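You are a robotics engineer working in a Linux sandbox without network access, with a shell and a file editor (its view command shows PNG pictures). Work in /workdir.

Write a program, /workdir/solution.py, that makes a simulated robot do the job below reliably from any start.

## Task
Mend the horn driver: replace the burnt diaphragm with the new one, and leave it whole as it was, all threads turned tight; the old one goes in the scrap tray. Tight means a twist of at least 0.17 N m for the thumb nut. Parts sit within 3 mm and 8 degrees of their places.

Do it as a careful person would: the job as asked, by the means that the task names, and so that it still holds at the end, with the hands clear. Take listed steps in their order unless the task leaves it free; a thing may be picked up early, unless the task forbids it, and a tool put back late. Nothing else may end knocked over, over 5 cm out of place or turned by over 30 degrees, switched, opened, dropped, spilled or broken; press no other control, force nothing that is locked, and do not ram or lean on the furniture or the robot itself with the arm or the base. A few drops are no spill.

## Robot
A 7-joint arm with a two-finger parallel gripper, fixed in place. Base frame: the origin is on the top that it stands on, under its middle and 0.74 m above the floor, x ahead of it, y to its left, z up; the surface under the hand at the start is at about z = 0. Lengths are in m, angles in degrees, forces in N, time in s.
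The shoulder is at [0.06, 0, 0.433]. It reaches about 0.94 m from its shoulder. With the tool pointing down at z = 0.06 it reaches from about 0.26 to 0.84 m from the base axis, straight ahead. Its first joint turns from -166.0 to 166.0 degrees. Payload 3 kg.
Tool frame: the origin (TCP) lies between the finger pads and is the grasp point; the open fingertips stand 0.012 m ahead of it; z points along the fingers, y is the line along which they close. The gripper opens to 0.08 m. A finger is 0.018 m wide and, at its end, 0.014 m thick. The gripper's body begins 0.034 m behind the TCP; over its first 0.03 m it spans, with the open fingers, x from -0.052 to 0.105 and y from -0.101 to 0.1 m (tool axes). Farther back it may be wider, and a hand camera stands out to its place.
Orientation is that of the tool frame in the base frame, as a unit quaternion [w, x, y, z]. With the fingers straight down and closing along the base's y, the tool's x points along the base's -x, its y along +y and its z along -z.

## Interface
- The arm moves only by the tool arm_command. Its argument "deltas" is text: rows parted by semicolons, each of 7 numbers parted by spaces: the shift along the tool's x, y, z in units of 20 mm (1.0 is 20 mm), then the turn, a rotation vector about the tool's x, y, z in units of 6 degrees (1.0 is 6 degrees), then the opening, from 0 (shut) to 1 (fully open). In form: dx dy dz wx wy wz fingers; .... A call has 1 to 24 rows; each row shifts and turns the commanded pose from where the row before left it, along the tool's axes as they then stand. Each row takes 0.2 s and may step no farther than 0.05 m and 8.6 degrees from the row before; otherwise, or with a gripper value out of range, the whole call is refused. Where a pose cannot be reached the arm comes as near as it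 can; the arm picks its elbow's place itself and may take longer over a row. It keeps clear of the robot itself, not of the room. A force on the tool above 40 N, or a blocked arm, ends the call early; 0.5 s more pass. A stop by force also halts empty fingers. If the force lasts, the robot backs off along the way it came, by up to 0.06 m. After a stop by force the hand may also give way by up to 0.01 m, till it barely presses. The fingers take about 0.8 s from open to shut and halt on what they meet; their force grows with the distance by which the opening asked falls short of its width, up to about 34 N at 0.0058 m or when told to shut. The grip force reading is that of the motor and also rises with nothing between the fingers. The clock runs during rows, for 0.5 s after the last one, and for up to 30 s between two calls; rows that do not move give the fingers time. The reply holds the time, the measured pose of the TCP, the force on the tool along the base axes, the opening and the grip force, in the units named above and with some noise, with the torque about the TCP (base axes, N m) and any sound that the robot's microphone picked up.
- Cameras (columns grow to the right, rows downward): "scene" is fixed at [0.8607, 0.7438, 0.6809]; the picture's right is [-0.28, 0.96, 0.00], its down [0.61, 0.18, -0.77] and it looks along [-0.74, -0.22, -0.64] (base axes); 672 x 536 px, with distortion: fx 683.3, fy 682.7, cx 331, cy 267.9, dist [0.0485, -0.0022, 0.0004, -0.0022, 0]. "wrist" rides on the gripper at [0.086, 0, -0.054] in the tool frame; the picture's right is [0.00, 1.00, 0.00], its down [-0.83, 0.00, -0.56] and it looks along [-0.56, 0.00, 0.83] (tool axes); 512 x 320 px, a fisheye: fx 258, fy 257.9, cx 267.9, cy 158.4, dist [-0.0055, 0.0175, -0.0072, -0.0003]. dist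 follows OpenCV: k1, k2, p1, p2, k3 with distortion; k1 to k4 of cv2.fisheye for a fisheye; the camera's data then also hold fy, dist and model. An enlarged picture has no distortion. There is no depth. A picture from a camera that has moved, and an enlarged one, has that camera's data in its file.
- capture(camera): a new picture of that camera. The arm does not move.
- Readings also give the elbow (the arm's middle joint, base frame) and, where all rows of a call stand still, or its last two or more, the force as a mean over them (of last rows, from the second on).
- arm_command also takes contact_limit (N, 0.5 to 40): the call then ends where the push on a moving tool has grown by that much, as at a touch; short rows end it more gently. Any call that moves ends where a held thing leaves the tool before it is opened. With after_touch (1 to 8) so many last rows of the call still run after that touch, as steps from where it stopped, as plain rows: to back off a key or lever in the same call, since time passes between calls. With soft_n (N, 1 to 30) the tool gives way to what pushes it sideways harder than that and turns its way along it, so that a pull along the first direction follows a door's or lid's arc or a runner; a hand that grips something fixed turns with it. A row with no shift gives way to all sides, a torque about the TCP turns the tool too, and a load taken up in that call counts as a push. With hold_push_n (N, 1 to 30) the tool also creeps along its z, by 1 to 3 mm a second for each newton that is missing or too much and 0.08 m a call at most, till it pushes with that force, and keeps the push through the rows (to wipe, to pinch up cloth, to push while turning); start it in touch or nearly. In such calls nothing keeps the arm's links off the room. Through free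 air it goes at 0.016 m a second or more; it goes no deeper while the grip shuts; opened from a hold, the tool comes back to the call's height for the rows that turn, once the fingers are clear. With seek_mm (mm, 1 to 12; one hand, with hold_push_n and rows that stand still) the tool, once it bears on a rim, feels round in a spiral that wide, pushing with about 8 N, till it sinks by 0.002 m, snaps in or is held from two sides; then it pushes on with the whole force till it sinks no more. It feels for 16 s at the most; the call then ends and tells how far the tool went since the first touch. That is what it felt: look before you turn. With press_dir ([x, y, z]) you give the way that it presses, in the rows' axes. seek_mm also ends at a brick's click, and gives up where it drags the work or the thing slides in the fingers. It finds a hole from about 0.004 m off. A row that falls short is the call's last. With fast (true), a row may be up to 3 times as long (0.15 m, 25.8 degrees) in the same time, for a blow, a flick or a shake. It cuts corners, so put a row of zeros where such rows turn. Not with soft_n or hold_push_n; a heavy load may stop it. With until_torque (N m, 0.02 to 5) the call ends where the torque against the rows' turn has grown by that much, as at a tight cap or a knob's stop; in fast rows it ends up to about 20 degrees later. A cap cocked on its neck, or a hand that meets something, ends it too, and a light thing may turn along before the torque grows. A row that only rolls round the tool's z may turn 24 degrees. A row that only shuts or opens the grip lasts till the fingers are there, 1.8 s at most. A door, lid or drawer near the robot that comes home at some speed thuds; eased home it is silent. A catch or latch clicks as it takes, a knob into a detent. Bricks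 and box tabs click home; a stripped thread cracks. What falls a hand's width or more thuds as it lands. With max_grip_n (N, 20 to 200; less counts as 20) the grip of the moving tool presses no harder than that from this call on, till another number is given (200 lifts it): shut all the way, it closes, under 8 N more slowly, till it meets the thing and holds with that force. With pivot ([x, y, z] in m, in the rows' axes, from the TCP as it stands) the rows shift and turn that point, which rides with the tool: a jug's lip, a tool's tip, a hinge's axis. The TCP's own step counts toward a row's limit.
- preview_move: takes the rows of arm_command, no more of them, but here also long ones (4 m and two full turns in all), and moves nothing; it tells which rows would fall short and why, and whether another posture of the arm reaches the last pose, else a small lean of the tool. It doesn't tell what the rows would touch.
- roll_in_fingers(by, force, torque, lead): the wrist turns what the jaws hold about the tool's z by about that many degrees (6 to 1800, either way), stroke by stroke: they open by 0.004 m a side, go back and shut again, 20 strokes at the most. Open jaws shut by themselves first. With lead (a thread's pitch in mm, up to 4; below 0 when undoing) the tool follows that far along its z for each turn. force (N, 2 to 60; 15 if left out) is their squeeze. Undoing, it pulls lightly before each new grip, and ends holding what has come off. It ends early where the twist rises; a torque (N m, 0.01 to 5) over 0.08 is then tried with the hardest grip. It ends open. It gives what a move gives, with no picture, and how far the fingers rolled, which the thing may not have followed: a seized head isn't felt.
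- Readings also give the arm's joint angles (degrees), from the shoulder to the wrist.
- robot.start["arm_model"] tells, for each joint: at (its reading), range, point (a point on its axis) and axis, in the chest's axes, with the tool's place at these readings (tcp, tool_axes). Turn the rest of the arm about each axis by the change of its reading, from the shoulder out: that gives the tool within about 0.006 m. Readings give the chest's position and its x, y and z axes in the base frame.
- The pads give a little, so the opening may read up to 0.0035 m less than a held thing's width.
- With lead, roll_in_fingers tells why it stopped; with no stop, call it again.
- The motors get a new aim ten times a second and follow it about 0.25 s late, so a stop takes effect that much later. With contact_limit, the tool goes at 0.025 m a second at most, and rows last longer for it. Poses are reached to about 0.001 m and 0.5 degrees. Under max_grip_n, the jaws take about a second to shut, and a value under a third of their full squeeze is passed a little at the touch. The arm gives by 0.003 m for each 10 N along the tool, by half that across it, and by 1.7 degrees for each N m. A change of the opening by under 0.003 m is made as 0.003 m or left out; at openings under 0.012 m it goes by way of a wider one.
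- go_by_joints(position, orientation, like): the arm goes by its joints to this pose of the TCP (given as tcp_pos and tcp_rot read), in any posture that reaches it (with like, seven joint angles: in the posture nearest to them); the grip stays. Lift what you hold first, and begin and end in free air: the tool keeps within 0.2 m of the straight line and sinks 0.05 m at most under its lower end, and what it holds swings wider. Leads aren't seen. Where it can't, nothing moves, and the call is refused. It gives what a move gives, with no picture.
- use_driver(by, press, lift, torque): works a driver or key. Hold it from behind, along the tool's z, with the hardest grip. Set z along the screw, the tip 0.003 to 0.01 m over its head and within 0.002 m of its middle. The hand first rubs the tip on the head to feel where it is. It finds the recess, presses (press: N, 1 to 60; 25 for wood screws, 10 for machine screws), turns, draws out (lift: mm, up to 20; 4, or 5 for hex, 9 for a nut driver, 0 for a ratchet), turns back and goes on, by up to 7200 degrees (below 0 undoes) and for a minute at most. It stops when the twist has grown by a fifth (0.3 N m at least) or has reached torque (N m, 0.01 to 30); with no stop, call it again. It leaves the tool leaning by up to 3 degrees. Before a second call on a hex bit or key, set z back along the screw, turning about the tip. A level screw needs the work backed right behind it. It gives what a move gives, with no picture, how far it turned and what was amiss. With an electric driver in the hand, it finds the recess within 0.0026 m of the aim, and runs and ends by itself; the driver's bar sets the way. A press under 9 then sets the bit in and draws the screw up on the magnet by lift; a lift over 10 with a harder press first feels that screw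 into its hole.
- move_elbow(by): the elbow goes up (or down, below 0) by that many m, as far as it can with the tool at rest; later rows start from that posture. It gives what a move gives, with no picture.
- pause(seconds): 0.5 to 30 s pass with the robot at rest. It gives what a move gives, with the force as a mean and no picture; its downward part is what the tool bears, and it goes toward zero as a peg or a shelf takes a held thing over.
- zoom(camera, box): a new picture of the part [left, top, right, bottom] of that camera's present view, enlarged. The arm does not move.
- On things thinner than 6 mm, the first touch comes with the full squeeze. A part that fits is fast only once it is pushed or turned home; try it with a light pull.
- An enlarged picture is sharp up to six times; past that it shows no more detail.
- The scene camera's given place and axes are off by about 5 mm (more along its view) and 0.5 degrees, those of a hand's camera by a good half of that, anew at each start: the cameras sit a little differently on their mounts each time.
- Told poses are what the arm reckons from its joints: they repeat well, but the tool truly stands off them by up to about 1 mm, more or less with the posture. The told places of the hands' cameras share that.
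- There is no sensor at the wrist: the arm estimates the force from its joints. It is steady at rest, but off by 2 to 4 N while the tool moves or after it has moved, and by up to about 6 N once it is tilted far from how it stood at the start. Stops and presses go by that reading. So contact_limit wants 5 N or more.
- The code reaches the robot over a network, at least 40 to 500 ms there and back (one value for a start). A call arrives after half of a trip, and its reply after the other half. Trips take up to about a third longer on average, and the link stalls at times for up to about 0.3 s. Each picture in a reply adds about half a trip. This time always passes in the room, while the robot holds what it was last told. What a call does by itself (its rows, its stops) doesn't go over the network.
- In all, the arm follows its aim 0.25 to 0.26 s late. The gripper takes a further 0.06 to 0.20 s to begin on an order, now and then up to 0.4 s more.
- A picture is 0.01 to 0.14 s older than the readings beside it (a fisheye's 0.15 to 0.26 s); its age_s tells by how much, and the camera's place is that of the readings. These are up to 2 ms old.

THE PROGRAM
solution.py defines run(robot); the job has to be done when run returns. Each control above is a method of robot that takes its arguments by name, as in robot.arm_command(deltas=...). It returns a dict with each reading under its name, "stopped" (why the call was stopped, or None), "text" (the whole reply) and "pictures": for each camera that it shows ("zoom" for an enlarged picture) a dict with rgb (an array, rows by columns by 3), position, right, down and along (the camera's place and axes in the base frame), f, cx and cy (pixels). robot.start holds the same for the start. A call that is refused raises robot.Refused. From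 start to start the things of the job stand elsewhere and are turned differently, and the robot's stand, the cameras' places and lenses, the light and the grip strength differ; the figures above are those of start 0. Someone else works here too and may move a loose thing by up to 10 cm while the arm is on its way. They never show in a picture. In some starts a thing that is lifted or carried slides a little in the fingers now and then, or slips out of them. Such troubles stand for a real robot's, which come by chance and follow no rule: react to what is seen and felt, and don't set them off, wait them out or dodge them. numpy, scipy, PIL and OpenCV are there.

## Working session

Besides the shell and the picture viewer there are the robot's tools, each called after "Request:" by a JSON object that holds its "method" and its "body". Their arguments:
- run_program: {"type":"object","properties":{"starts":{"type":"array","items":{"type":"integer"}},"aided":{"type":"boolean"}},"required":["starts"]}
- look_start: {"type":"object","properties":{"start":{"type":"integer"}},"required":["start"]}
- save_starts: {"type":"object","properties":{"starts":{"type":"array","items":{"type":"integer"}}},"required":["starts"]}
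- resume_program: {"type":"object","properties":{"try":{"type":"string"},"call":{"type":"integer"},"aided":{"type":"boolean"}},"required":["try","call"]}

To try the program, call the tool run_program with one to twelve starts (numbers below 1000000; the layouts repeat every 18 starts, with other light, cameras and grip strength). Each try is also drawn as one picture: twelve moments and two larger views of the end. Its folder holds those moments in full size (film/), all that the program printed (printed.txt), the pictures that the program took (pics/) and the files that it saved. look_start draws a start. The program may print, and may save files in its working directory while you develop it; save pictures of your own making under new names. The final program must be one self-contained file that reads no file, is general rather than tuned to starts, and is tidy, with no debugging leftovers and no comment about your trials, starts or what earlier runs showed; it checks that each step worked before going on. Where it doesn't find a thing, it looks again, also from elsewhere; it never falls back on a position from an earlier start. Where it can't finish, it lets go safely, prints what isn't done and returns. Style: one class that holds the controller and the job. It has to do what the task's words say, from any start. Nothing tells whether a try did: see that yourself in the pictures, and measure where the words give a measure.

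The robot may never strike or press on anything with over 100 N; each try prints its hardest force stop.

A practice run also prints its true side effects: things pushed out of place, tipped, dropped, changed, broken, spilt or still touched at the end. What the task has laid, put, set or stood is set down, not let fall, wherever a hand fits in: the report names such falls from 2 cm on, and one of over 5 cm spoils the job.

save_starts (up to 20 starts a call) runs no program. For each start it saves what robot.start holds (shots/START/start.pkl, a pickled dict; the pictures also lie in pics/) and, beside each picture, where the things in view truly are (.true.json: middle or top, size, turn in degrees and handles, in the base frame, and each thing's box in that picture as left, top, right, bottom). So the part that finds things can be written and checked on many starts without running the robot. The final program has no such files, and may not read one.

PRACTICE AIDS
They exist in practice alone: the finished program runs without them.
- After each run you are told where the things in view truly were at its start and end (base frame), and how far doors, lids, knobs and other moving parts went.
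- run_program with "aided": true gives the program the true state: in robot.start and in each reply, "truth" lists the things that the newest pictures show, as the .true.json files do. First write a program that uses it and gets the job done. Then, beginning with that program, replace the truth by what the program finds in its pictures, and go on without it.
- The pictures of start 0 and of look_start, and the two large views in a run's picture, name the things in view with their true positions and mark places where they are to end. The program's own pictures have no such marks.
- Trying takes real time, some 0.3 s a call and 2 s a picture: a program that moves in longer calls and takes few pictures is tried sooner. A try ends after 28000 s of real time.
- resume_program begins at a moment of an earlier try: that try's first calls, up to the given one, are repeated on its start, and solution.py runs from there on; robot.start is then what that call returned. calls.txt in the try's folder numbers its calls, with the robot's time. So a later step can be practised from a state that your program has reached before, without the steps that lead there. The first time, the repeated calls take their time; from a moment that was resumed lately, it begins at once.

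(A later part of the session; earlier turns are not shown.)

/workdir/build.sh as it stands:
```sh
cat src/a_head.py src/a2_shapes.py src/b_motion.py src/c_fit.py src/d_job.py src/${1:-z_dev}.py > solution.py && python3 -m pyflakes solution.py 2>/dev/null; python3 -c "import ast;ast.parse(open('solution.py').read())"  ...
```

```bash
cd /workdir && cat src/b_motion.py
```

```text
class HornDriverJob:
    """Drives the arm, reads the pictures and carries out the repair.

    A step raises LookupError when a part is not where it was taken to be; the step is then
    begun anew with a fresh look. RuntimeError means that the job cannot go on.
    """

    def __init__(self, robot):
        self.robot = robot
        self.held = None                # the name of the part in the fingers
        self.in_hand = None             # its centre and axes in the tool frame
        self.read(robot.start)
        self.aim, self.grip = self.pose.copy(), 1.0
        lens = robot.start['pictures']['wrist']
        axes = tool_axes(self.pose)
        self.lens = dict(lens, eye=axes.T @ (lens['position'] - self.pose[:3]),
                         axes=np.array([lens['right'], lens['down'], lens['along']]) @ axes)
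        self.mount_shift, self.mount_turn = np.zeros(3), np.eye(3)
        self.scene_shift = np.zeros(3)
        self.balance = {}
        self.table_views = []
        self.driver = None              # the magnet's centre and axes
        self.pins = 0.0                 # the pins' direction from the magnet's x
        self.tray = None                # its centre and turn
        self.fitted = {*NUTS, COVER, BURNT}
        self.stood = set()              # the parts that were seen to stand upright on the table
        self.places = {}                # each part's centre and axes when it was last seen
        # What the arm has to keep clear of; at first that is only the robot's own stand.
        self.bodies = {'stand': [prism(np.array([-0.03, 0.035]), 0, [0.18] * 4, 0.11)]}

    # ---------------------------------------------------------------- moving

    def read(self, reply):
        """Keeps a reply's readings."""
        w, x, y, z = reply['tcp_rot']
        axes = Rotation.from_quat([x, y, z, w]).as_matrix()
        point = np.array(reply['tcp_pos'])
        lean = lean_of(-axes[:, 2])
        turn = angle_of(leaning(lean).T @ -axes[:, 0])
        by_joint = bearing(point) - reply['joint angles'][6]
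        self.pose = pose_of(point, by_joint + wrap(turn - by_joint), lean)
        self.opening = reply['opening']
        self.reply = reply

    @staticmethod
    def row(start, end, grip):
        axes = tool_axes(start)
        shift = axes.T @ (end[:3] - start[:3])
        turn = Rotation.from_matrix(axes.T @ tool_axes(end)).as_rotvec(degrees=True)
        return ' '.join('%.5f' % value for value in (*(shift / 0.02), *(turn / 6), grip))

    def send(self, poses, grips, **limits):
        """Runs through the poses; returns why the arm stopped early, or None."""
        for first in range(0, len(poses), 24):
            rows = []
            for pose, grip in zip(poses[first:first + 24], grips[first:first + 24]):
                rows.append(self.row(self.aim, pose, grip))
                self.aim, self.grip = pose.copy(), grip
            self.read(self.robot.arm_command(deltas=';'.join(rows), **limits))
            fell_short = next((key for key in self.reply if 'out of reach' in key), None)
            stopped = self.reply['stopped'] or fell_short
            if stopped:
                self.aim = self.pose.copy()
            if self.held and (self.opening < 0.004 or 'left the tool' in str(stopped)):
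                name = self.let_go()
                raise LookupError(f'the {name} slipped out of the fingers')
            if stopped:
                return stopped
        return None

    def move(self, goal, step=0.03, rest=0, **limits):
        poses = list(between(self.aim, goal, step)) + [goal] * rest
        return self.send(poses, [self.grip] * len(poses), **limits)

    def set_opening(self, width):
        self.send([self.aim] * 2, [width / FULL_OPENING] * 2)

    def gaps(self, pose, balls, ignore=None):
        """The gaps between the arm, whose hand these balls cover, and each known thing."""
        hand, wrist = pose[:3] + balls[:, :3] @ tool_axes(pose).T, wrist_of(pose)
        forearm = wrist + np.outer(np.arange(0, 0.3, 0.05), unit(SHOULDER + 0.2 * UP - wrist))
        points, radii = np.vstack([hand, forearm]), np.r_[balls[:, 3], [0.07] * len(forearm)]
        gaps = [(hand[:, 2] * np.where(balls[:, 2] > -0.02, 8, 1)).min(),    # fingers may go low
                (apart(hand, SHOULDER) - balls[:, 3]).min() - 0.08]
        gaps += [min((gap_to(body, points) - radii).min() for body in bodies)
                 for name, bodies in self.bodies.items() if name != ignore]
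        return np.array(gaps)

    @staticmethod
    def within_reach(pose):
        """Whether the arm, elbow up, gets to a pose without a joint near its end."""
        wrist, way = wrist_of(pose) - SHOULDER, bearing(pose[:3])
        span, out, along = np.linalg.norm(wrist), heading(way), tool_axes(pose)[:, 2]
        if not (least_span(pose) < span < STRETCHED and wrist @ out > 0.12 and abs(way) < 150):
            return False
        forearm = np.arctan2(wrist @ out, -wrist[2]) - np.arccos(
            (FOREARM ** 2 + span ** 2 - UPPER_ARM ** 2) / (2 * FOREARM * span))
        return (np.degrees(forearm - np.arctan2(along @ out, -along[2])) > WRIST_BEND
                and TURN_RANGE[0] <= pose[3] - way <= TURN_RANGE[1] and np.linalg.norm(pose[4:]) <= 55)

    def arm_reaches(self, pose):
        """Asks the robot whether it gets to a pose."""
        way = [self.aim, *round_the_arm(self.aim, pose)[:-1:4], pose]
        rows = ';'.join(self.row(a, b, self.grip) for a, b in zip(way, way[1:]))
        verdict = str(self.robot.preview_move(deltas=rows).get('would fall short'))
        return str(len(way) - 1) not in re.findall(r'\d+', verdict.split('(')[0])

    def choose(self, options, width, ignore=None):
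        """The best of (cost, pose) that the arm reaches; narrow gaps and a long reach cost extra."""
        self.unwind(FLIPPED)
        balls = hand_points(width)
        queue = [(cost, index, False) for index, (cost, _) in enumerate(options)]
        heapq.heapify(queue)
        asked = 0
        while queue and asked < 40:
            cost, index, rated = heapq.heappop(queue)
            pose = options[index][1]
            if rated:
                asked += 1
                if self.arm_reaches(pose):
                    return pose
            elif self.within_reach(pose) and self.within_reach(raised(pose, 0.02)):
                gaps = self.gaps(pose, balls, ignore)
                if gaps.min() > 0.001:
                    cost += 50 * (np.maximum(1 - gaps / 0.015, 0) ** 2).sum()
                    cost += 4000 * max(span_of(pose) - 0.703, 0)
                    heapq.heappush(queue, (cost, index, True))
        return self.choose(options, width, ignore) if asked and self.unwind(TWISTED) else None

    def keep_elbow_up(self):
        """Raises the elbow when it has swung aside, where it would come near the things around."""
        sideways = heading(bearing(wrist_of(self.pose)) + 90)
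        if abs((self.reply['elbow'] - SHOULDER) @ sideways) > 0.14:
            self.read(self.robot.move_elbow(by=0.3))

    def pose_at_joints(self, joints):
        """The TCP's place and the tool's axes at these joint angles."""
        model = self.robot.start['arm_model']
        point, axes = np.array(model['tcp']), np.transpose(model['tool_axes'])
        for index in reversed(range(len(joints))):
            turn = spin(np.radians(joints[index] - model['at'][index]) * np.array(model['axis'][index]))
            point, axes = model['point'][index] + turn @ (point - model['point'][index]), turn @ axes
        return point + SHOULDER[2] * UP, axes

    def go_to_posture(self, goal):
        """Turns the joints to these angles in short stages; the hand has to be high up."""
        start = np.array(self.reply['joint angles'])
        for joints in np.linspace(start, goal, int(np.abs(goal - start).max() / 40) + 2)[1:]:
            point, axes = self.pose_at_joints(joints)
            orientation = np.roll(Rotation.from_matrix(axes).as_quat(), 1)
            self.read(self.robot.go_by_joints(position=point.tolist(), orientation=orientation.tolist(),
                                              like=joints.tolist()))
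            self.aim = self.pose.copy()

    def twist(self):
        """How far the roll joints of the upper arm and the forearm stand from the plain posture."""
        return np.abs(self.reply['joint angles'])[[2, 4]].max()

    def unwind(self, limit):
        """Restores the plain posture, high above the table, if the twist is that large; tells if so."""
        if self.twist() < limit:
            return False
        way = bearing(self.aim[:3])
        if self.aim[2] < 0.3:
            high = at_height(self.aim, 0.38) + max(0.48 - apart(self.aim, SHOULDER), 0) * heading(way)
            self.move(raised(self.aim, 0.03))
            self.move(pose_of(high, self.aim[3], 45 * heading(way - 90)[:2]), contact_limit=12)
        if self.pose[2] < 0.29:
            return False
        self.go_to_posture([np.clip(way, -80, 80), *PLAIN_POSTURE])
        return self.twist() < limit

    def unhook(self):
        """Frees an arm that lies round the mast behind it: it swings past, stands up and turns back."""
        way, turn = bearing(self.aim[:3]), self.aim[3]
        if way < 90 or self.twist() < TWISTED:
            return
        for swing in np.linspace(0, 178 - way, 5):
            point = at_height(SHOULDER + 0.48 * heading(way + swing), 0.4)
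            if self.move(pose_of(point, turn + swing), contact_limit=12):
                return
            if swing == 0 and self.reply['elbow'][0] > -0.12:       # the elbow is free to come forward
                return
        first, _, third = self.reply['joint angles'][:3]
        for posture in ([first, STANDING[0], third, *STANDING[2:]], [60, *STANDING], [60, *PLAIN_POSTURE]):
            self.go_to_posture(posture)

    def free_way(self, goal):
        """The lowest way to a pose that clears everything."""
        start, balls = self.aim, hand_points(max(self.opening, self.grip * FULL_OPENING))
        if self.held:
            centre, axes = self.in_hand
            load = centre + rim_points(part_of(self.held)['shape']) @ axes.T
            balls = np.vstack([balls, np.column_stack([load, np.zeros(len(load))])])
        at_ends = min(self.gaps(end, balls).min() for end in (start, goal))
        swing, lowest = bearing(goal[:3]) - bearing(start[:3]), max(start[2], goal[2])
        for needed, height in product((0.012, 0.003), [lowest, *np.arange(lowest + 0.02, 0.42, 0.02)]):
            lifted = pose_of(at_height(start, height), start[3], start[4:])
            over = pose_of(at_height(goal, height), goal[3], goal[4:])
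            turned_first = pose_of(lifted[:3], goal[3] - swing, start[4:])
            turned_last = pose_of(over[:3], start[3] + swing, goal[4:])
            for detour in ([], [turned_first], [turned_last]):
                corners, way = [start, lifted, *detour, over, goal], [start]
                for a, b in zip(corners, corners[1:]):
                    for pose in [] if np.allclose(a, b) else round_the_arm(a, b):
                        way += list(between(way[-1], pose, 0.045))
                if all(self.gaps(pose, balls).min() >= min(needed, at_ends - 0.002) for pose in way[1:]):
                    return way[1:] + list(between(way[-1], goal, 0.02)) + [goal]
        raise LookupError('there is no free way for the arm')

    def travel(self, goal):
        """Goes to a pose in free air."""
        way = self.free_way(goal)
        self.keep_elbow_up()
        stopped = self.send(way, [self.grip] * len(way))
        if stopped:
            if 'out of reach' in stopped:
                self.unwind(TWISTED)
            raise LookupError('the arm was stopped on its way: ' + stopped)
        self.keep_elbow_up()
        if np.linalg.norm(goal[:3] - self.pose[:3]) > 0.008 or np.abs(goal - self.pose)[3:].max() > 4:
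            raise LookupError('the arm fell short of its goal')

    def approach(self, goal):
        """Goes the last stretch to a pose with care and corrects the aim until it is there."""
        if self.move(goal, 0.005, rest=1, contact_limit=8):
            return False
        for _ in range(4):
            miss = goal - self.pose
            if apart(goal, self.pose) < 0.0004 and np.abs(miss[3:]).max() < 0.35:
                break
            self.move(self.aim + miss * 0.8, rest=1)
        return True

    # ---------------------------------------------------------------- pictures

    def view(self, picture, camera):
        """A picture with its colours balanced and its camera's place corrected."""
        image = picture['rgb'].astype(np.float32) / 255
        if camera not in self.balance:
            top = image.max(2)
            grey = image[(top - image.min(2) < 0.27 * top) & (top > 0.18) & (top < 0.75)]
            self.balance[camera] = np.median(grey / grey.mean(1, keepdims=True), 0), np.median(grey)
        gains, level = self.balance[camera]
        image /= gains
        view = dict(picture, image=image, level=level, hsv=cv2.cvtColor(image, cv2.COLOR_RGB2HSV),
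                    tool=tool_axes(self.pose) if camera == 'wrist' else None)
        self.place_camera(view)
        return view

    def place_camera(self, view):
        tool = view['tool']
        view['eye'] = np.array(view['position'])
        view['axes'] = np.array([view['right'], view['down'], view['along']])
        if tool is None:
            view['eye'] += self.scene_shift
        else:
            view['eye'] += tool @ self.mount_shift
            view['axes'] = view['axes'] @ (tool @ self.mount_turn @ tool.T).T

    def wide(self, camera):
        return self.view(self.robot.capture(camera=camera)['pictures'][camera], camera)

    def close_up(self, centre, radius):
        """An enlarged picture from the hand's camera of a ball in space."""
        local = tool_axes(self.pose).T @ (centre - self.pose[:3])
        ways = unit(lattice([-1, 0, 1], [-1, 0, 1], [-1, 0, 1])[:, :3])
        pixels = project(self.lens, local + radius * ways)
        size = self.lens['rgb'].shape[1::-1]
        box = np.clip([pixels.min(0), pixels.max(0)], 0, size).round().astype(int)
        if (box[1] - box[0]).min() < 16:
            raise LookupError("the place is out of the hand camera's sight")
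        reply = self.robot.zoom(camera='wrist', box=box.ravel().tolist())
        return self.view(reply['pictures']['zoom'], 'wrist')

    def patches(self, view, name, floor=0.0, around=SHOULDER, half=1.0):
        """Things that look like this one in a wide picture, likeliest first: (score, centre, turn)."""
        colour, z, area = LOOKS[kind_of(name)]
        others = ['leaflet', *(nut for nut in NUTS if name in NUTS and nut in self.fitted)]
        if floor == 0 and name in (*NUTS, BURNT, NEW):
            others.append('magnet')
        screens = [body for other in others for body in self.bodies.get(other, [])]
        step = 0.0025 if half > 0.5 else 0.0015
        grid = level_grid(around, half, step, floor + z)
        table = sample(view, mask_of(view, 'table'), grid, np.nan)
        mask = (sample(view, mask_of(view, colour), grid) > 0.5).astype(np.uint8)
        mask = cv2.morphologyEx(mask, cv2.MORPH_CLOSE, np.ones((3, 3), np.uint8))
        found = []
        for outline in cv2.findContours(mask, cv2.RETR_EXTERNAL, cv2.CHAIN_APPROX_SIMPLE)[0]:
            size = cv2.contourArea(cv2.convexHull(outline)) * step ** 2 / area
            if not 0.3 < size < 2.5:
                continue
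            middle, sides, turn = cv2.minAreaRect(outline)
            centre = grid[0, 0] + step * np.array([*middle, 0])
            sight = np.linspace(view['eye'], centre, 400)
            if any(gap_to(body, sight).min() < -0.003 for body in screens):
                continue
            ring = middle + heading(np.arange(0, 360, 10))[:, :2] * (max(sides) / 2 + 0.025 / step)
            about = cv2.remap(table, ring[None].astype(np.float32), None, cv2.INTER_NEAREST)
            on_table = np.nansum(about) / max(np.isfinite(about).sum(), 18)
            score = min(size, 1 / size) ** 0.5 * min(sides) / max(sides) * (0.1 + 0.9 * on_table)
            found.append((score, centre, turn + 90 * (sides[1] > sides[0])))
        return sorted(found, key=lambda patch: -patch[0])

    def find_leaflet(self, views, near):
        """Fits the outline of the standing leaflet's printed face, which is turned toward near."""
        half_width, half_depth, height = LEAFLET
        whites = [np.log(cv2.GaussianBlur(view['image'].min(2), (0, 0), 1.2) + 0.05) for view in views]

        def frame(margin):
            across, rise = np.linspace(-half_width, half_width, 14), np.linspace(0.05, 0.95, 7)
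            y = np.r_[across, across, [half_width + margin] * 7, [-half_width - margin] * 7]
            up = np.r_[[-margin / height] * 14, [1 + margin / height] * 14, rise, rise]
            return np.stack([half_depth * (up - 1), y, height * up], -1)

        def best(origin, turns, depths, shifts, margin):
            marks, weights = np.vstack([frame(-margin), frame(margin)]), np.repeat([2, 1, 1], 14) / 56
            offsets, results = lattice(depths, shifts, [0])[:, :3], []
            for turn in turns:
                centres = at_height(origin, 0) + offsets @ about_z(turn).T
                score = -0.01 * np.linalg.norm(offsets, axis=1)
                for view, white in zip(views, whites):
                    seen = sample(view, white, centres[:, None] + marks @ about_z(turn).T, np.nan)
                    brighter = np.clip((seen[:, :42] - seen[:, 42:]) / 0.25, -0.3, 1)
                    score += np.nan_to_num(brighter - 0.35) @ weights
                results.append((score.max(), centres[score.argmax()], turn))
            return max(results, key=lambda result: result[0])

        _, centre, turn = best(near, np.arange(0, 360, 4), np.arange(0.14, 0.5, 0.01),
                               np.arange(-0.25, 0.25, 0.015), 0.012)
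        score, centre, turn = best(centre, turn + np.arange(-4, 4.1), np.arange(-0.016, 0.017, 0.002),
                                   np.arange(-0.024, 0.025, 0.004), 0.006)
        if score > 0.2:
            self.bodies['leaflet'] = [tent(centre, turn)]
```

```bash
cd /workdir && cat src/c_fit.py; cat src/z_final.py; cat src/z_dev.py
```

```text
    # ---------------------------------------------------------------- fitting shapes

    def fit(self, shape, place, views, freedom, reaches, colour=False, frame=np.eye(3), calibrate=False):
        """Moves a shape until its edges lie on those of the pictures.

        freedom tells how far it may shift along and turn about the axes of frame (m, radians).
        With colour, the borders of its coloured pieces are used; with calibrate, the hand camera's
        mount is corrected too. Returns the place and the share of edges that were found there.
        """
        centre, axes = place
        spread = np.r_[freedom, np.repeat([0.002, 0.004], 3) * calibrate]
        moved = np.zeros(12)
        for reach in reaches:
            slopes, offsets, weights = [], [], []
            for view in views:
                points, across, pieces, borders = outlines(shape, axes.T @ (view['eye'] - centre))
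                points, across, image = centre + points @ axes.T, across @ axes.T, view['image']
                if colour:
                    tint = next(piece[5] for piece in shape if piece[5])
                    use = borders & np.array([piece[5] == tint for piece in shape])[pieces]
                    points, across, image = points[use], across[use], mask_of(view, tint)
                if not len(points):
                    return place, 0.0
                offset, weight = find_edges(view, image, points, across, reach, colour)
                slopes.append(np.hstack([across @ frame, np.cross(points - centre, across) @ frame,
                                         -across @ view['tool'],
                                         -np.cross(points - view['eye'], across) @ view['tool']]))
                offsets.append(offset)
                weights.append(weight)
            slopes, offsets, weights = map(np.concatenate, (slopes, offsets, weights))
            slopes, step = slopes * spread / reach, np.zeros(12)
            for tolerance in (1.0, 0.7, 0.5, 0.35, 0.35):
                trust = 4 * weights / (1 + ((offsets / reach - slopes @ step) / tolerance) ** 2) ** 2
                step = np.linalg.solve(slopes.T @ (slopes * trust[:, None]) + np.eye(12),
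                                       slopes.T @ (trust * offsets / reach) - moved)
            moved += step
            step *= spread
            centre, axes = centre + frame @ step[:3], spin(frame @ step[3:6]) @ axes
            if calibrate:
                self.mount_shift += step[6:9]
                self.mount_turn = spin(step[9:]) @ self.mount_turn
                for view in views:
                    self.place_camera(view)
        return (centre, axes), np.mean((weights > 0.15) & (np.abs(offsets) < 0.6 * reach))

    @staticmethod
    def contrast(shape, place, views):
        """How well the edges of a shape's off-centre pieces show at this place."""
        centre, axes = place
        marks = np.array([bool(piece[0] or piece[1]) for piece in shape])
        steps = []
        for view in views:
            points, across, pieces, _ = outlines(shape, axes.T @ (view['eye'] - centre))
            pairs = points[:, None] + np.array([[-0.0008], [0.0008]]) * across[:, None]
            seen = sample(view, view['image'], centre + pairs @ axes.T, np.nan)[marks[pieces]]
            steps += list(np.linalg.norm(seen[:, 0] - seen[:, 1], axis=1) / (seen.max((1, 2)) + 0.1))
        return np.mean(np.minimum(np.nan_to_num(steps), 0.4)) if steps else 0.0

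    def turned_to_fit(self, shape, place, views, turns):
        """The turn about its own axis, of those given, at which a shape's marks show best."""
        centre, axes = place
        return max(turns, key=lambda turn: self.contrast(shape, (centre, axes @ about_z(turn)), views))

    def best_fit(self, shape, starts, views, freedom, frame=np.eye(3)):
        """Fits a shape's round pieces from several starts, with and without the help of colour."""
        shape, fits = round_pieces(shape), []
        for start in starts:
            by_colour, _ = self.fit(shape, start, views, freedom, COARSE + MEDIUM, True, frame)
            for place, reaches in ((start, MEDIUM + FINE), (by_colour, MEDIUM + FINE), (by_colour, FINE[1:])):
                fits.append(self.fit(shape, place, views, freedom, reaches, frame=frame))
        return sorted(fits, key=lambda fit: -fit[1])

    def fit_loose(self, name, views, centre, turn):
        """The place of a part that lies near this centre in any attitude."""
        shape, period = part_of(name)['shape'], part_of(name)['period']
        floor, sliding, starts = centre[2] - LOOKS[kind_of(name)][1], [0.01, 0.01, 0, 0, 0, 0.3], []
        if name in NUTS:
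            leans = [UPRIGHT, (180, 0), *(heading(np.arange(0, 360, 30))[:, :2] * 73)]
        else:
            leans = [UPRIGHT, *(heading(np.arange(0, 360, 45))[:, :2] * 22)]
        for axes in map(leaning, leans):
            resting = at_height(centre, floor - (rim_points(shape) @ axes[2]).min()), axes
            starts.append(self.fit(round_pieces(shape), resting, views, sliding, COARSE, colour=True)[0])
        freedom = [0.01, 0.01, 0.01, 0.3, 0.3, 0.3]
        for (centre, axes), support in self.best_fit(shape, starts, views, freedom):
            if (centre + rim_points(shape) @ axes.T)[:, 2].min() > -0.004:
                axes = leaning(lean_of(axes[:, 2])) @ about_z(turn)
                if not period:
                    return (centre, axes), support
                turns = np.arange(-period / 2, period / 2, 1.0)
                axes = axes @ about_z(self.turned_to_fit(shape, (centre, axes), views, turns))
                return self.fit(shape, (centre, axes), views, freedom, FINE)
        return starts[0], 0.0

    def driver_shape(self):
        """What shows of the driver with the parts that are on it now."""
        if COVER in self.fitted:
            floor = COVER_TOP
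            shape = shifted(round_pieces(PARTS[COVER]['shape']), 0, 0, PARTS[COVER]['seat'])
        else:
            floor = MAGNET_TOP
            shape = [(0, 0, floor, floor, 0.060, None)]
            for kind in self.fitted:
                shape += shifted(round_pieces(PARTS[kind]['shape']), 0, 0, PARTS[kind]['seat'])
            if not self.fitted:
                shape += [(0, 0, floor, floor, 0.0133, 'red'), (0, 0, floor, floor, 0.0159, None)]
                shape += self.pin_shape(self.pins)
        for nut, (x, y) in zip(NUTS, STUDS):
            if nut in self.fitted:
                head = [(*piece[:5], None) for piece in PARTS['nut']['shape'][1:]]
                shape += shifted(head, x, y, PARTS['nut']['seat'])
            else:
                shape += shifted(self.stud_shape(floor), x, y, 0)
        return shape

    @staticmethod
    def stud_shape(floor):
        return [(0, 0, floor, STUD_TOP - 0.0014, 0.0029, None), (0, 0, STUD_TOP, STUD_TOP, 0.0021, None)]

    @staticmethod
    def pin_shape(turn):
        return [(*(side * PIN_RADIUS * heading(turn)[:2]), MAGNET_TOP, PIN_TOP, 0.0012, None)
                for side in (-1, 1)]

    def fit_driver(self, views, near=None, calibrate=False):
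        """Fits the driver from its last place, or afresh near a point; tells whether it fits."""
        shape, place = self.driver_shape(), self.driver
        sliding, turning = [0.01, 0.01, 0, 0, 0, 0], [0.005, 0.005, 0, 0, 0, 0.05]
        if near is not None:
            place = at_height(near, 0), np.eye(3) if place is None else place[1]
            place, _ = self.fit(shape, place, views, sliding, COARSE, colour=True, calibrate=calibrate)
        place, _ = self.fit(round_pieces(shape), place, views, sliding, MEDIUM, calibrate=calibrate)
        turns = np.arange(-4, 4.1, 0.5) if near is None else np.arange(-60, 60, 0.7)
        place = place[0], place[1] @ about_z(self.turned_to_fit(shape, place, views, turns))
        if not self.fitted:
            self.pins = max((0, 60, 120), key=lambda turn: self.contrast(self.pin_shape(turn), place, views))
            shape = self.driver_shape()
        place, support = self.fit(shape, place, views, turning, FINE, calibrate=calibrate)
        if support < 0.45:
            return False
        self.driver = centre, axes = place
        self.bodies['magnet'] = [post(centre, 0.063, MAGNET_TOP)] + [
            post(centre + axes @ [x, y, 0], 0.004, STUD_TOP) for x, y in STUDS]
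        for name in self.fitted:
            self.note(name, self.seat_of(name))
        return True

    def seat_of(self, name):
        """A part's centre and axes when it is home on the driver."""
        centre, axes = self.driver
        x, y = STUDS[NUTS.index(name)] if name in NUTS else (0, 0)
        turn = self.pins if name in (NEW, BURNT) else 0
        return centre + axes @ [x, y, part_of(name)['seat']], axes @ about_z(turn)

    def note(self, name, place):
        self.places[name] = place
        self.bodies[name] = bodies_of(part_of(name)['shape'], *place)

    # ---------------------------------------------------------------- finding things

    def hover(self, point, height, turn=None, unlike=None):
        """Brings the hand over a point to look at it: at about this turn, or far from that one."""
        way, options = bearing(point), []
        for offset in np.arange(TURN_RANGE[0] + 5, TURN_RANGE[1], 15):
            if unlike is None:
                cost = 0.03 * abs(way + offset - (self.aim[3] if turn is None else turn))
            else:
                cost = 0.1 * abs(abs(way + offset - unlike) - 120)
            for lean in (0, 10, 20, -10, -20, -30):
                for extra in (0, 0.03, 0.07):
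                    pose = pose_of(point, way + offset, heading(way - 90)[:2] * lean)
                    options.append((cost + 0.5 * abs(lean) + 150 * extra, backed(pose, height + extra)))
        pose = self.choose(options, FULL_OPENING)
        if pose is not None:
            self.travel(pose)
        return pose is not None

    def sightings(self, name, last, floor=0.0):
        """Places at which to look for a thing: where it was, then wherever a wider look shows it."""
        if last is not None:
            yield last
        middle = 0.0 if self.driver is None else bearing(self.driver[0])
        outlooks = [None] if last is None else [None, last]
        outlooks += [SHOULDER + 0.5 * heading(middle + turn) for turn in (0, -35, 35, -70, 70)]
        for outlook in outlooks:
            if outlook is not None and not self.hover(at_height(outlook, 0), 0.33, bearing(outlook)):
                continue
            for camera in ('scene',) if outlook is None else ('wrist', 'scene'):
                for score, centre, _ in self.patches(self.wide(camera), name, floor)[:2]:
                    if score > 0.15 or floor > 0 and score > 0.05:
                        yield centre

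    def see_cork(self, view, around):
        for score, centre, turn in self.patches(view, 'cork', 0, around, 0.25)[:1]:
            if score > 0.55:
                self.bodies['cork'] = [prism(centre, turn, [0.041] * 4, 0.010), post(centre, 0.024, 0.018)]

    def see_tray(self, view, least):
        """Notes the tray if it shows well enough in this picture."""
        half_length, half_width, height, floor = TRAY
        for score, centre, turn in self.patches(view, 'tray')[:1]:
            if score > least:
                self.tray = at_height(centre, floor), turn
                halves = [half_length, half_width] * 2
                self.bodies['tray'] = [
                    prism(centre + (out - 0.002) * heading(side), side, [0.004, span] * 2, height)
                    for side, out, span in zip(turn + np.arange(0, 360, 90), halves, halves[::-1])]
                return True
        return False

    def see_driver(self, turn=None):
        """Looks at the driver from above and notes its exact place."""
        self.hover(at_height(self.driver[0], 0.06), 0.08, turn)
        if self.fit_driver([self.close_up(at_height(self.driver[0], 0.06), 0.068)]):
            return
        top = next((kind for kind in (COVER, NEW, BURNT) if kind in self.fitted), 'pole')
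        for near in self.sightings(top, self.driver[0], MAGNET_TOP):
            if self.hover(at_height(near, 0.06), 0.12):
                for _, centre, _ in self.patches(self.wide('wrist'), top, MAGNET_TOP, near, 0.2)[:1]:
                    self.hover(at_height(centre, 0.06), 0.08, turn)
                    if self.fit_driver([self.close_up(at_height(centre, 0.06), 0.075)], centre):
                        return
        raise LookupError('the driver is not to be seen')

    def stud_offset(self, name):
        """How far a nut's stud, seen from close by, stands from where it was taken to be."""
        foot = at_height(self.seat_of(name)[0], 0)
        views = [self.close_up(foot + 0.062 * UP, 0.016)]
        (centre, _), support = self.fit(self.stud_shape(COVER_TOP), (foot, np.eye(3)), views,
                                        [0.001, 0.001, 0, 0, 0, 0], FINE)
        return (centre - foot) * (support > 0.6)

    def close_up_of(self, name, place):
        return self.close_up(place[0], part_of(name)['size'] + 0.008)

    def shows_at(self, name, place):
        """Whether a part lies at about this place, in the hand camera's sight; notes it if so."""
        shape, views = part_of(name)['shape'], [self.close_up_of(name, place)]
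        place, _ = self.best_fit(shape, [place], views, [0.005, 0.005, 0, 0, 0, 0])[0]
        if part_of(name)['period']:
            place = place[0], place[1] @ about_z(self.turned_to_fit(shape, place, views, np.arange(-12, 13)))
        place, support = self.fit(shape, place, views, [0.003, 0.003, 0, 0, 0, 0.03], FINE)
        if support > 0.55:
            self.note(name, place)
        return support > 0.55

    def locate(self, name):
        """Finds a loose part, measures it from two sides and notes its place."""
        last, axes = self.places.get(name, (None, np.eye(3)))
        on_driver = COVER_TOP if COVER in self.fitted else MAGNET_TOP
        for near in self.sightings(name, last):
            over_driver = apart(near, self.driver[0]) < 0.09
            if not self.hover(at_height(near, 0.06 if over_driver else 0.015), 0.1):
                continue
            if near is last and name in self.stood and self.shows_at(name, self.places[name]):
                return
            view = self.wide('wrist')
            self.see_cork(view, near)
            found = self.patches(view, name, 0, near, 0.2)
            found += [(score + 0.5, centre, turn) for score, centre, turn in
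                      self.patches(view, name, on_driver, near, 0.2) if apart(centre, self.driver[0]) < 0.065]
            if near is last and last[2] < 0.04:
                found.append((0.2, at_height(last, LOOKS[kind_of(name)][1]), 0))
            for _, centre, _ in sorted(found, key=lambda patch: 3 * apart(patch[1], near) - patch[0])[:2]:
                if apart(centre, near) > 0.02 and not self.hover(centre, 0.1):
                    continue
                radius = part_of(name)['size'] + 0.014
                near, views = centre, [self.close_up(centre, radius)]
                self.hover(centre, 0.1, unlike=self.aim[3])
                views.append(self.close_up(centre, radius))
                place, support = self.fit_loose(name, views, centre, angle_of(axes[:, 0]))
                if support > (0.7 if name in NUTS else 0.5):    # a small shape fits clutter more easily
                    self.see_cork(self.wide('wrist'), centre)
                    self.swap_nuts(name, place)
                    self.note(name, place)
                    self.stood.discard(name)
                    return
        raise LookupError(f'the {name} is not to be seen')

    def swap_nuts(self, name, place):
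        """The nuts are alike: when the one found is another, that one takes over the lost one's part."""
        for other in set(NUTS) - self.fitted - {name} if name in NUTS else ():
            if apart(self.places[other][0], place[0]) < 0.012:
                self.note(other, self.places[name])
                self.stood.discard(other)

    def measure_held(self):
        """Measures how the part sits in the fingers, between which it can only slide and swivel."""
        part, tool = part_of(self.held), tool_axes(self.pose)
        shape, (centre, axes) = part['shape'], self.held_place(self.pose)
        views = [self.close_up(centre - 0.003 * UP, part['size'] + 0.01)]
        freedom = [0.004, 0.0004, 0.004, 0.006, 0.1, 0.006]
        for slips, pitches, least in (((0, 0.0055), (0, -2.5, 2.5), 0.7),
                                      ((0, 0.0055, 0.011), (0, -8, 8, -16, 16, -28, 28), 0.45)):
            starts = [(centre - slip * UP, spin(np.radians(pitch) * tool[:, 1]) @ axes)
                      for slip in slips for pitch in pitches]
            place, support = self.best_fit(shape, starts, views, freedom, tool)[0]
            if support > least:
                break
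        else:
            raise LookupError(f'the {self.held} does not show well in the fingers')
        if part['period']:
            turn = self.turned_to_fit(shape, place, views, np.arange(-25, 25, 0.5))
            place, freedom[5] = (place[0], place[1] @ about_z(turn)), 0.03
            place, _ = self.fit(shape, place, views, freedom, FINE, frame=tool)
        self.in_hand = tool.T @ (place[0] - self.pose[:3]), tool.T @ place[1]

    def held_place(self, pose):
        tool = tool_axes(pose)
        return pose[:3] + tool @ self.in_hand[0], tool @ self.in_hand[1]

    def survey(self):
        """Finds the driver and what stands round it, and corrects the hand camera on the driver."""
        scene = self.view(self.robot.start['pictures']['scene'], 'scene')
        guesses = [centre for _, centre, _ in self.patches(scene, COVER, MAGNET_TOP)]
        self.move(pose_of(at_height(self.aim, max(self.aim[2], 0.33)), self.aim[3]))
        with suppress(self.robot.Refused):
            self.unhook()
            self.unwind(TWISTED)
        for near in self.sightings(COVER, guesses[0] if guesses else None, MAGNET_TOP):
            if not self.hover(at_height(near, 0), 0.33, bearing(near)):
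                continue
            self.balance.pop('wrist', None)                 # the colours are balanced round the driver
            above = self.wide('wrist')
            found = [centre for score, centre, _ in self.patches(above, COVER, MAGNET_TOP, near, 0.2)
                     if score > 0.35]
            if found:
                break
        else:
            raise LookupError('the driver is not to be seen')
        centre, self.table_views = found[0], [scene, self.wide('scene'), above]
        for turn in (-85, 85, 170):
            self.hover(at_height(centre, 0), 0.33, bearing(centre) + turn)
            self.table_views.append(self.wide('wrist'))
        for _, seen, _ in self.patches(scene, COVER, MAGNET_TOP)[:1]:
            if apart(seen, centre) < 0.04:
                self.scene_shift += centre - seen
        for view in self.table_views:
            self.place_camera(view)
        self.find_leaflet(self.table_views, centre)
        self.bodies['magnet'] = [post(centre, 0.07, 0.09)]

        views = []
        for turn, height, aside in ((170, 0.16, 0.03), (170, 0.12, 0), (90, 0.14, -0.03), (10, 0.12, 0),
                                    (0, 0.17, 0.035), (-70, 0.135, 0)):
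            turn += bearing(centre)
            self.travel(pose_of(at_height(centre, height) + aside * heading(turn + 90), turn))
            views.append(self.close_up(at_height(centre, 0.066), 0.072))
            if height > 0.13:
                self.table_views.append(self.wide('wrist'))
        if not self.fit_driver(views, centre, calibrate=True):
            raise LookupError('the driver does not show well')
        for view in self.table_views:
            self.place_camera(view)
        self.find_leaflet(self.table_views, centre)
        for view in sorted(self.table_views, key=lambda view: view['tool'] is None):    # the hand's first
            if 'cork' not in self.bodies:
                self.see_cork(view, centre)
            if self.tray is None:
                self.see_tray(view, 0.4)
            for score, seen, _ in [] if NEW in self.places else self.patches(view, NEW)[:1]:
                if score > 0.3:
                    self.note(NEW, (seen, np.eye(3)))


def run(robot):
    HornDriverJob(robot).run()


import pickle, time, traceback, functools
np.set_printoptions(suppress=True, linewidth=200, precision=2)
_out = []
_print = print
def print(*a):
    line = ' '.join(str(x) for x in a); _out.append(line); open('log.txt', 'a').write(line + '\n')
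class Proxy:
    def __init__(s, r): s.r = r; s.n = 0; s.truth = r.start.get('truth', []); s.start = r.start; s.Refused = r.Refused; s.t = 0; s.j = None
    def __getattr__(s, k):
        def f(**kw):
            s.n += 1; rep = getattr(s.r, k)(**kw)
            if rep.get('truth'): s.truth = rep['truth']
            s.t = rep.get('time_s', s.t)
            if 'joint angles' in rep: open('joints.txt', 'a').write('%d %s %s %s %s %s\n' % (s.n, k, rep['joint angles'], rep['tcp_pos'], rep.get('elbow'), rep.get('force')))
            if k == 'move_elbow': print('   elbow', s.j, '->', rep['joint angles'], rep.get('stopped'))
            s.j = rep.get('joint angles', s.j)
            for key in rep:
                if 'sound' in key or 'heard' in key: print('   sound', s.n, rep[key])
            if rep.get('stopped') and 'as much as was' not in rep['stopped']: print('   !', s.n, k, str(rep['stopped'])[:70], 'F', rep.get('force'))
            for key in rep:
                if 'out of reach' in key: print('   !', s.n, k, str(rep[key])[:100])
            if k == 'preview_move' and str(rep.get('would fall short')) not in ('None', 'none', 'no'): print('   preview', str(rep.get('would fall short'))[:130])
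            if k == 'roll_in_fingers': print('   rolled', rep.get('fingers rolled'))
            return rep
        return f
TN = {'cover': 'driver cover', NEW: NEW, BURNT: BURNT, 'nut': 'thumb nut', 'magnet': 'driver magnet'}
class Dev(HornDriverJob):
    saved = []
    def tr(s, kind, c):
        T = [t for t in s.robot.truth if t['name'] == TN[kind]]
        if not T: return ''
        t = min(T, key=lambda t: np.linalg.norm(np.array(t['centre']) - c))
        return 'true %s yaw %s tilt %s' % ((np.array(t['centre']) * 1000).round(), t['yaw'], t['tilt'])
    def view(s, picture, camera):
        v = super().view(picture, camera); v['n'] = s.robot.n; return v
    def strip(s, views): return [{k: x for k, x in v.items() if not (isinstance(x, np.ndarray) and x.size > 100)} for v in views]
    def fit(s, shape, place, views, *a, **k):
        r = super().fit(shape, place, views, *a, **k); s.sup = r[1]; s.lastfit = (shape, r[0], s.strip(views), s.balance['wrist']); return r
    def keep(s, tag, extra=None):
        s.saved.append((tag, s.robot.n, *s.lastfit, s.sup, extra)); pickle.dump(s.saved, open('fits.pkl', 'wb'))
    def say(s, *a): print('[%d %ds]' % (s.robot.n, s.robot.t), *a)
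    def pl(s, p): return '%s yaw %.1f tilt %.1f' % ((p[0] * 1000).round(1), angle_of(p[1][:, 0]), tilt_of(p[1]))
    def fit_driver(s, views, near=None, calibrate=False):
        ok = super().fit_driver(views, near, calibrate); p = s.lastfit[1]; s.keep('driver', (set(s.fitted), s.pins))
        s.say('driver', s.pl(p), 'sup %.2f' % s.sup, 'pins', s.pins, s.tr('magnet', p[0]))
        if calibrate: print('   mount', s.mount_shift * 1000, Rotation.from_matrix(s.mount_turn).as_rotvec(degrees=True))
        return ok
    def best_fit(s, shape, *a, **k):
        r = super().best_fit(shape, *a, **k); s.sup = r[0][1]; s.lastfit = (s.lastfit[0], r[0][0], *s.lastfit[2:]); return r
    def fit_loose(s, name, views, centre, turn):
        kind = kind_of(name); p, sup = super().fit_loose(name, views, centre, turn); s.sup = sup; s.lastfit = (PARTS[kind]['shape'], p, *s.lastfit[2:]); s.keep('loose ' + kind, (centre, turn))
        s.say('loose', kind, s.pl(p), 'sup %.2f' % sup, s.tr(kind, p[0])); return p, sup
    def measure_held(s, **k):
        before = s.held_place(s.pose)
        try: super().measure_held(**k)
        finally:
            if s.held:
                s.keep('held ' + kind_of(s.held), (before, s.pose.copy())); c, A = s.in_hand; B = FINGERS_DOWN @ A
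                s.say('held', s.held, (c * 1000).round(1), 'lean', lean_of(B[:, 2]).round(1), 'yaw %.1f' % angle_of(B[:, 0]), 'sup %.2f' % s.sup, 'open', s.opening)
    def shows_at(s, name, place):
        r = super().shows_at(name, place); s.keep('shows ' + kind_of(name)); s.say('shows', name, s.pl(s.lastfit[1]), 'sup %.2f' % s.sup, s.tr(kind_of(name), place[0])); return r
    def rel(s, p): return '%s turn-az %.0f lean %s' % ((p[:3] * 1000).round(1), p[3] - bearing(p[:3]), p[4:].round(1))
    def plan_grasp(s, name):
        p = super().plan_grasp(name); s.say('grasp', name, s.rel(p), 'gap %.1f' % (1000 * s.gaps(p, hand_points(PARTS[kind_of(name)]['width'] + 0.01), name).min())); return p
    def take(s, name, place):
        super().take(name, place); s.say('take', name, 'precheck %.2f' % s.sup, 'open', s.opening, 'grip', s.reply['grip_force'], 'F', s.reply['force'])
    def lower(s, goal, entry=0.0):
        r = super().lower(goal, entry); s.say('lower', s.held, s.rel(goal), 'above %.1f' % (r * 1000), 'miss', ((s.pose - goal)[[0, 1, 3]] * [1000, 1000, 1]).round(1)); return r
    def stroke(s, *a, **k):
        r = super().stroke(*a, **k); open('log.txt', 'a').write('(%.1f %.0f %.2f%s)' % ((s.aim[2] - s.pose[2]) * 1000, s.reply['force'][2], s.reply['wrist_torque'][2], '')); return r
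    def unwind(s, limit):
        j = s.reply['joint angles']
        try: return super().unwind(limit)
        finally:
            if j != s.reply['joint angles']: s.say('UNWIND', limit, j, '->', s.reply['joint angles'], s.rel(s.pose))
    def unhook(s):
        j = s.reply['joint angles']
        try: return super().unhook()
        finally:
            if j != s.reply['joint angles']: s.say('UNHOOK', j, '->', s.reply['joint angles'], s.rel(s.pose))
    def find_leaflet(s, views, near):
        super().find_leaflet(views, near); b = s.bodies.get('leaflet')
        if b is not None:
            b = b[0]; k = np.linalg.norm(b[0, :2]); n = b[0, :2] / k; b = (1000 * (n * (b[0, 3] / k - 0.0965) + b[1, :2] * (b[1, 3] - 0.21))).round(), round(angle_of(n))
        s.say('leaflet', b, [(t['centre'], t['yaw']) for t in s.robot.truth if 'leaflet' in t['name']])
    def stud_offset(s, name):
        r = super().stud_offset(name); s.keep('stud'); s.say('stud', (r * 1000).round(1), 'sup %.2f' % s.sup); return r
    def thread_takes(s):
        r = super().thread_takes(); s.say('takes', r, 'lag %.1f' % (1000 * (s.aim[2] - s.pose[2])), s.reply['force']); return r
    def attempt(s, step, *a):
        state = {k: v for k, v in s.__dict__.items() if k not in ('robot', 'lastfit', 'reply', 'lens', 'table_views')}
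        state['table_views'] = s.strip(s.table_views); pickle.dump(state, open('state_%d.pkl' % s.robot.n, 'wb'))
        s.say('== step', step.__name__, *a)
        try: return super().attempt(step, *a)
        except Exception: print(traceback.format_exc()); raise
    def see_tray(s, view, least):
        r = super().see_tray(view, least); s.say('tray', r, s.tray and ((s.tray[0] * 1000).round(), round(s.tray[1]))); return r

def run(robot):
    job = Dev(Proxy(robot))
    try: job.run()
    except Exception: print(traceback.format_exc())
    _print('\n'.join(l[:150] for l in _out if 'Setback' in l or 'mended' in l or 'Stopped' in l or 'Trace' in l)[-900:])
```

```bash
cd /workdir && ls runs | tail -20; ls runs/058_start1011 runs/062_start1011; sed -n 135,160p runs/058_start1011/calls.txt | cut -c1-200; python3 mkres.py 062_start1011 112 "job.attempt(job.put_aside,'third nut')" && sh build.sh z_res
```

```text
057_start314
057_start346
057_start349
057_start359
058_start1008
058_start1009
058_start1010
058_start1011
058_start1012
058_start1013
058_start1014
058_start1015
058_start1016
058_start1017
058_start1018
058_start1019
059_start1011
060_start1011
061_start1011
062_start1011
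runs/058_start1011:
calls.txt
film
film.png
pics
printed.txt
solution.py

runs/062_start1011:
calls.txt
film
film.png
fits.pkl
joints.txt
log.txt
pics
printed.txt
solution.py
state_0.pkl
state_112.pkl
state_153.pkl
state_176.pkl
state_210.pkl
state_273.pkl
state_317.pkl
state_32.pkl
state_376.pkl
state_429.pkl
state_485.pkl
state_505.pkl
state_521.pkl
state_69.pkl
135 307.3 s arm_command
136 311.5 s arm_command
137 314.4 s arm_command
138 318.6 s arm_command
139 321.4 s arm_command
140 325.6 s arm_command
141 328.4 s arm_command
142 332.6 s arm_command
143 335.5 s arm_command
144 339.5 s arm_command
145 341.5 s arm_command
146 342.8 s arm_command
147 344.4 s arm_command
148 345.4 s arm_command
149 345.5 s preview_move
150 350.0 s arm_command
151 350.1 s zoom
152 351.9 s arm_command
153 353.3 s arm_command
154 354.3 s arm_command
155 355.4 s arm_command
156 356.8 s arm_command
157 358.0 s arm_command
158 359.6 s arm_command
159 360.8 s arm_command
160 360.9 s preview_move
1621 solution.py
```

```bash
cd /workdir && python3 mkres.py 062_start1011 112 "job.note('first nut',(np.array([0.256,-0.415,0.0255]),np.eye(3)));;job.note('second nut',(np.array([0.169,-0.652,0.0255]),np.eye(3)));;job.attempt(job.put_aside,'third nut')" && sh build.sh z_res; grep -n "shows\|lower" runs/062_start1011/log.txt | head
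```

```text
1623 solution.py
14:[66 147s] lower first nut [ 274.1 -456.6   26. ] turn-az 130 lean [ 3.7 -1.5] above 0.4 miss [-0.2 -0.4  0.1]
15:[69 150s] shows first nut [ 274.5 -455.5   25.5] yaw -18.0 tilt 0.0 sup 0.98 true [ 274. -456.   16.] yaw -86.0 tilt 0
21:[109 249s] lower second nut [ 191.1 -643.8   25.5] turn-az 150 lean [ 1.7 -0.6] above 0.3 miss [-0.5 -0.2 -0.3]
22:[112 252s] shows second nut [ 190.8 -642.9   25.5] yaw -3.3 tilt 0.0 sup 0.94 true [ 190. -644.   16.] yaw -70.0 tilt 0
29:[150 350s] lower third nut [ 256.6 -584.5   25.9] turn-az 170 lean [1.7 0.7] above 0.7 miss [0.2 0.2 0.1]
30:[153 354s] shows third nut [ 257.3 -583.4   25.5] yaw 16.9 tilt 0.0 sup 0.91 true [ 256. -584.   16.] yaw -51.0 tilt 0
36:[173 385s] lower cover [ 369.2 -534.3   18.7] turn-az 60 lean [0.1 0.6] above 1.2 miss [ 0.4 -0.2 -0.3]
37:[176 388s] shows cover [ 369.2 -534.1   13. ] yaw -30.2 tilt 0.0 sup 0.86 true [ 368. -535.   11.] yaw 89.0 tilt 0
44:[201 441s] lower burnt diaphragm [  98.4 -215.7   20.2] turn-az 161 lean [ 6.9 -4. ] above 2.2 miss [ 0.1 -0.2  0. ]
45:[204 445s] shows burnt diaphragm [  99.6 -214.1   12.5] yaw 84.3 tilt 0.0 sup 0.87 true [  99. -215.   11.] yaw -179.0 tilt 0
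```

Request:
{"method": "resume_program", "body": {"try": "058_start1011", "call": 148, "aided": true}}

```text
start 1011: the program ran to its end; ended at 407 s after 45 calls; force stops 1, the hardest at 40 N; side effects: none; picture: runs/063_start1011/film.png
truly, at the start (base frame, m): new diaphragm middle [0.067, -0.777, 0.011], turned 39.0 degrees; driver cover middle [0.12, -0.5, 0.063], turned 90.0 degrees; thumb nut middle [0.074, -0.5, 0.073], turned 90.0 degrees; thumb nut middle [0.143, -0.54, 0.073], turned 90.0 degrees; thumb nut middle [0.143, -0.46, 0.073], turned 90.0 degrees; scrap top [0.1, -0.2, 0.004], turned 86.0 degrees; driver magnet middle [0.12, -0.5, 0.033], turned 90.0 degrees; scrap tray middle [0.1, -0.2, 0.014], turned 86.0 degrees; driver leaflet middle [-0.176, -0.483, 0.133], turned 97.0 degrees; cork rest middle [0.054, -0.713, 0.009], turned 78.0 degrees
truly, at the end (base frame, m): new diaphragm middle [0.067, -0.777, 0.011], turned 39.0 degrees; driver cover middle [0.118, -0.499, 0.063], turned 89.0 degrees; thumb nut middle [0.169, -0.652, 0.016], turned -65.0 degrees; thumb nut middle [0.279, -0.499, 0.016], turned -170.0 degrees; thumb nut middle [0.256, -0.415, 0.016], turned -65.0 degrees; driver magnet middle [0.12, -0.5, 0.033], turned 89.0 degrees; cork rest middle [0.054, -0.713, 0.009], turned 78.0 degrees; scrap tray middle [0.1, -0.2, 0.014], turned 86.0 degrees
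[2 346s] == step put_aside third nut
[6 352s] driver [ 119.8 -499.4    0. ] yaw -30.9 tilt 0.0 sup 0.61 pins 0.0 true [ 120. -500.   33.] yaw 89.0 tilt 0
Setback: the fingers met something beside the third nut.
[19 367s] loose nut [ 132.8 -526.6   86.2] yaw -28.2 tilt 29.3 sup 0.95 true [ 135. -531.   77.] yaw -172.0 tilt 29
[21 367s] grasp third nut [ 132.9 -526.7   96.1] turn-az 31 lean [-22.9 -18.3] gap 8.0
[31 388s] take third nut precheck 0.88 open 0.0238 grip 32.4 F [-0.8, 1.3, 3.5]
[34 392s] held third nut [4.5 0.1 8.4] lean [-0.2 -0.1] yaw 20.3 sup 0.94 open 0.0238
[42 403s] lower third nut [ 282.8 -502.8   33.9] turn-az 20 lean [ 0.3 -0.1] above 0.5 miss [0.2 0.7 0.3]
[45 407s] shows third nut [ 279.7 -498.3   25.5] yaw -25.6 tilt 0.0 sup 0.96 true [ 279. -499.   16.] yaw -170.0 tilt 0
```

```bash
cd /workdir && sh build.sh z_final && awk 'length>110' solution.py | wc -l && cp solution.py sol_final3.py && cp -r src src_v8 && grep -n "truth\|open(\|pickle\|print(" solution.py; tail -5 solution.py
```

```text
1509 solution.py
0
1479:                print(f'Setback: {trouble}.')
1502:            print('The driver is mended.')
1504:            print(f'Stopped: {trouble}. Not done: ' + ', '.join(step[0] for step in steps))
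        self.withdraw()


def run(robot):
    HornDriverJob(robot).run()
```

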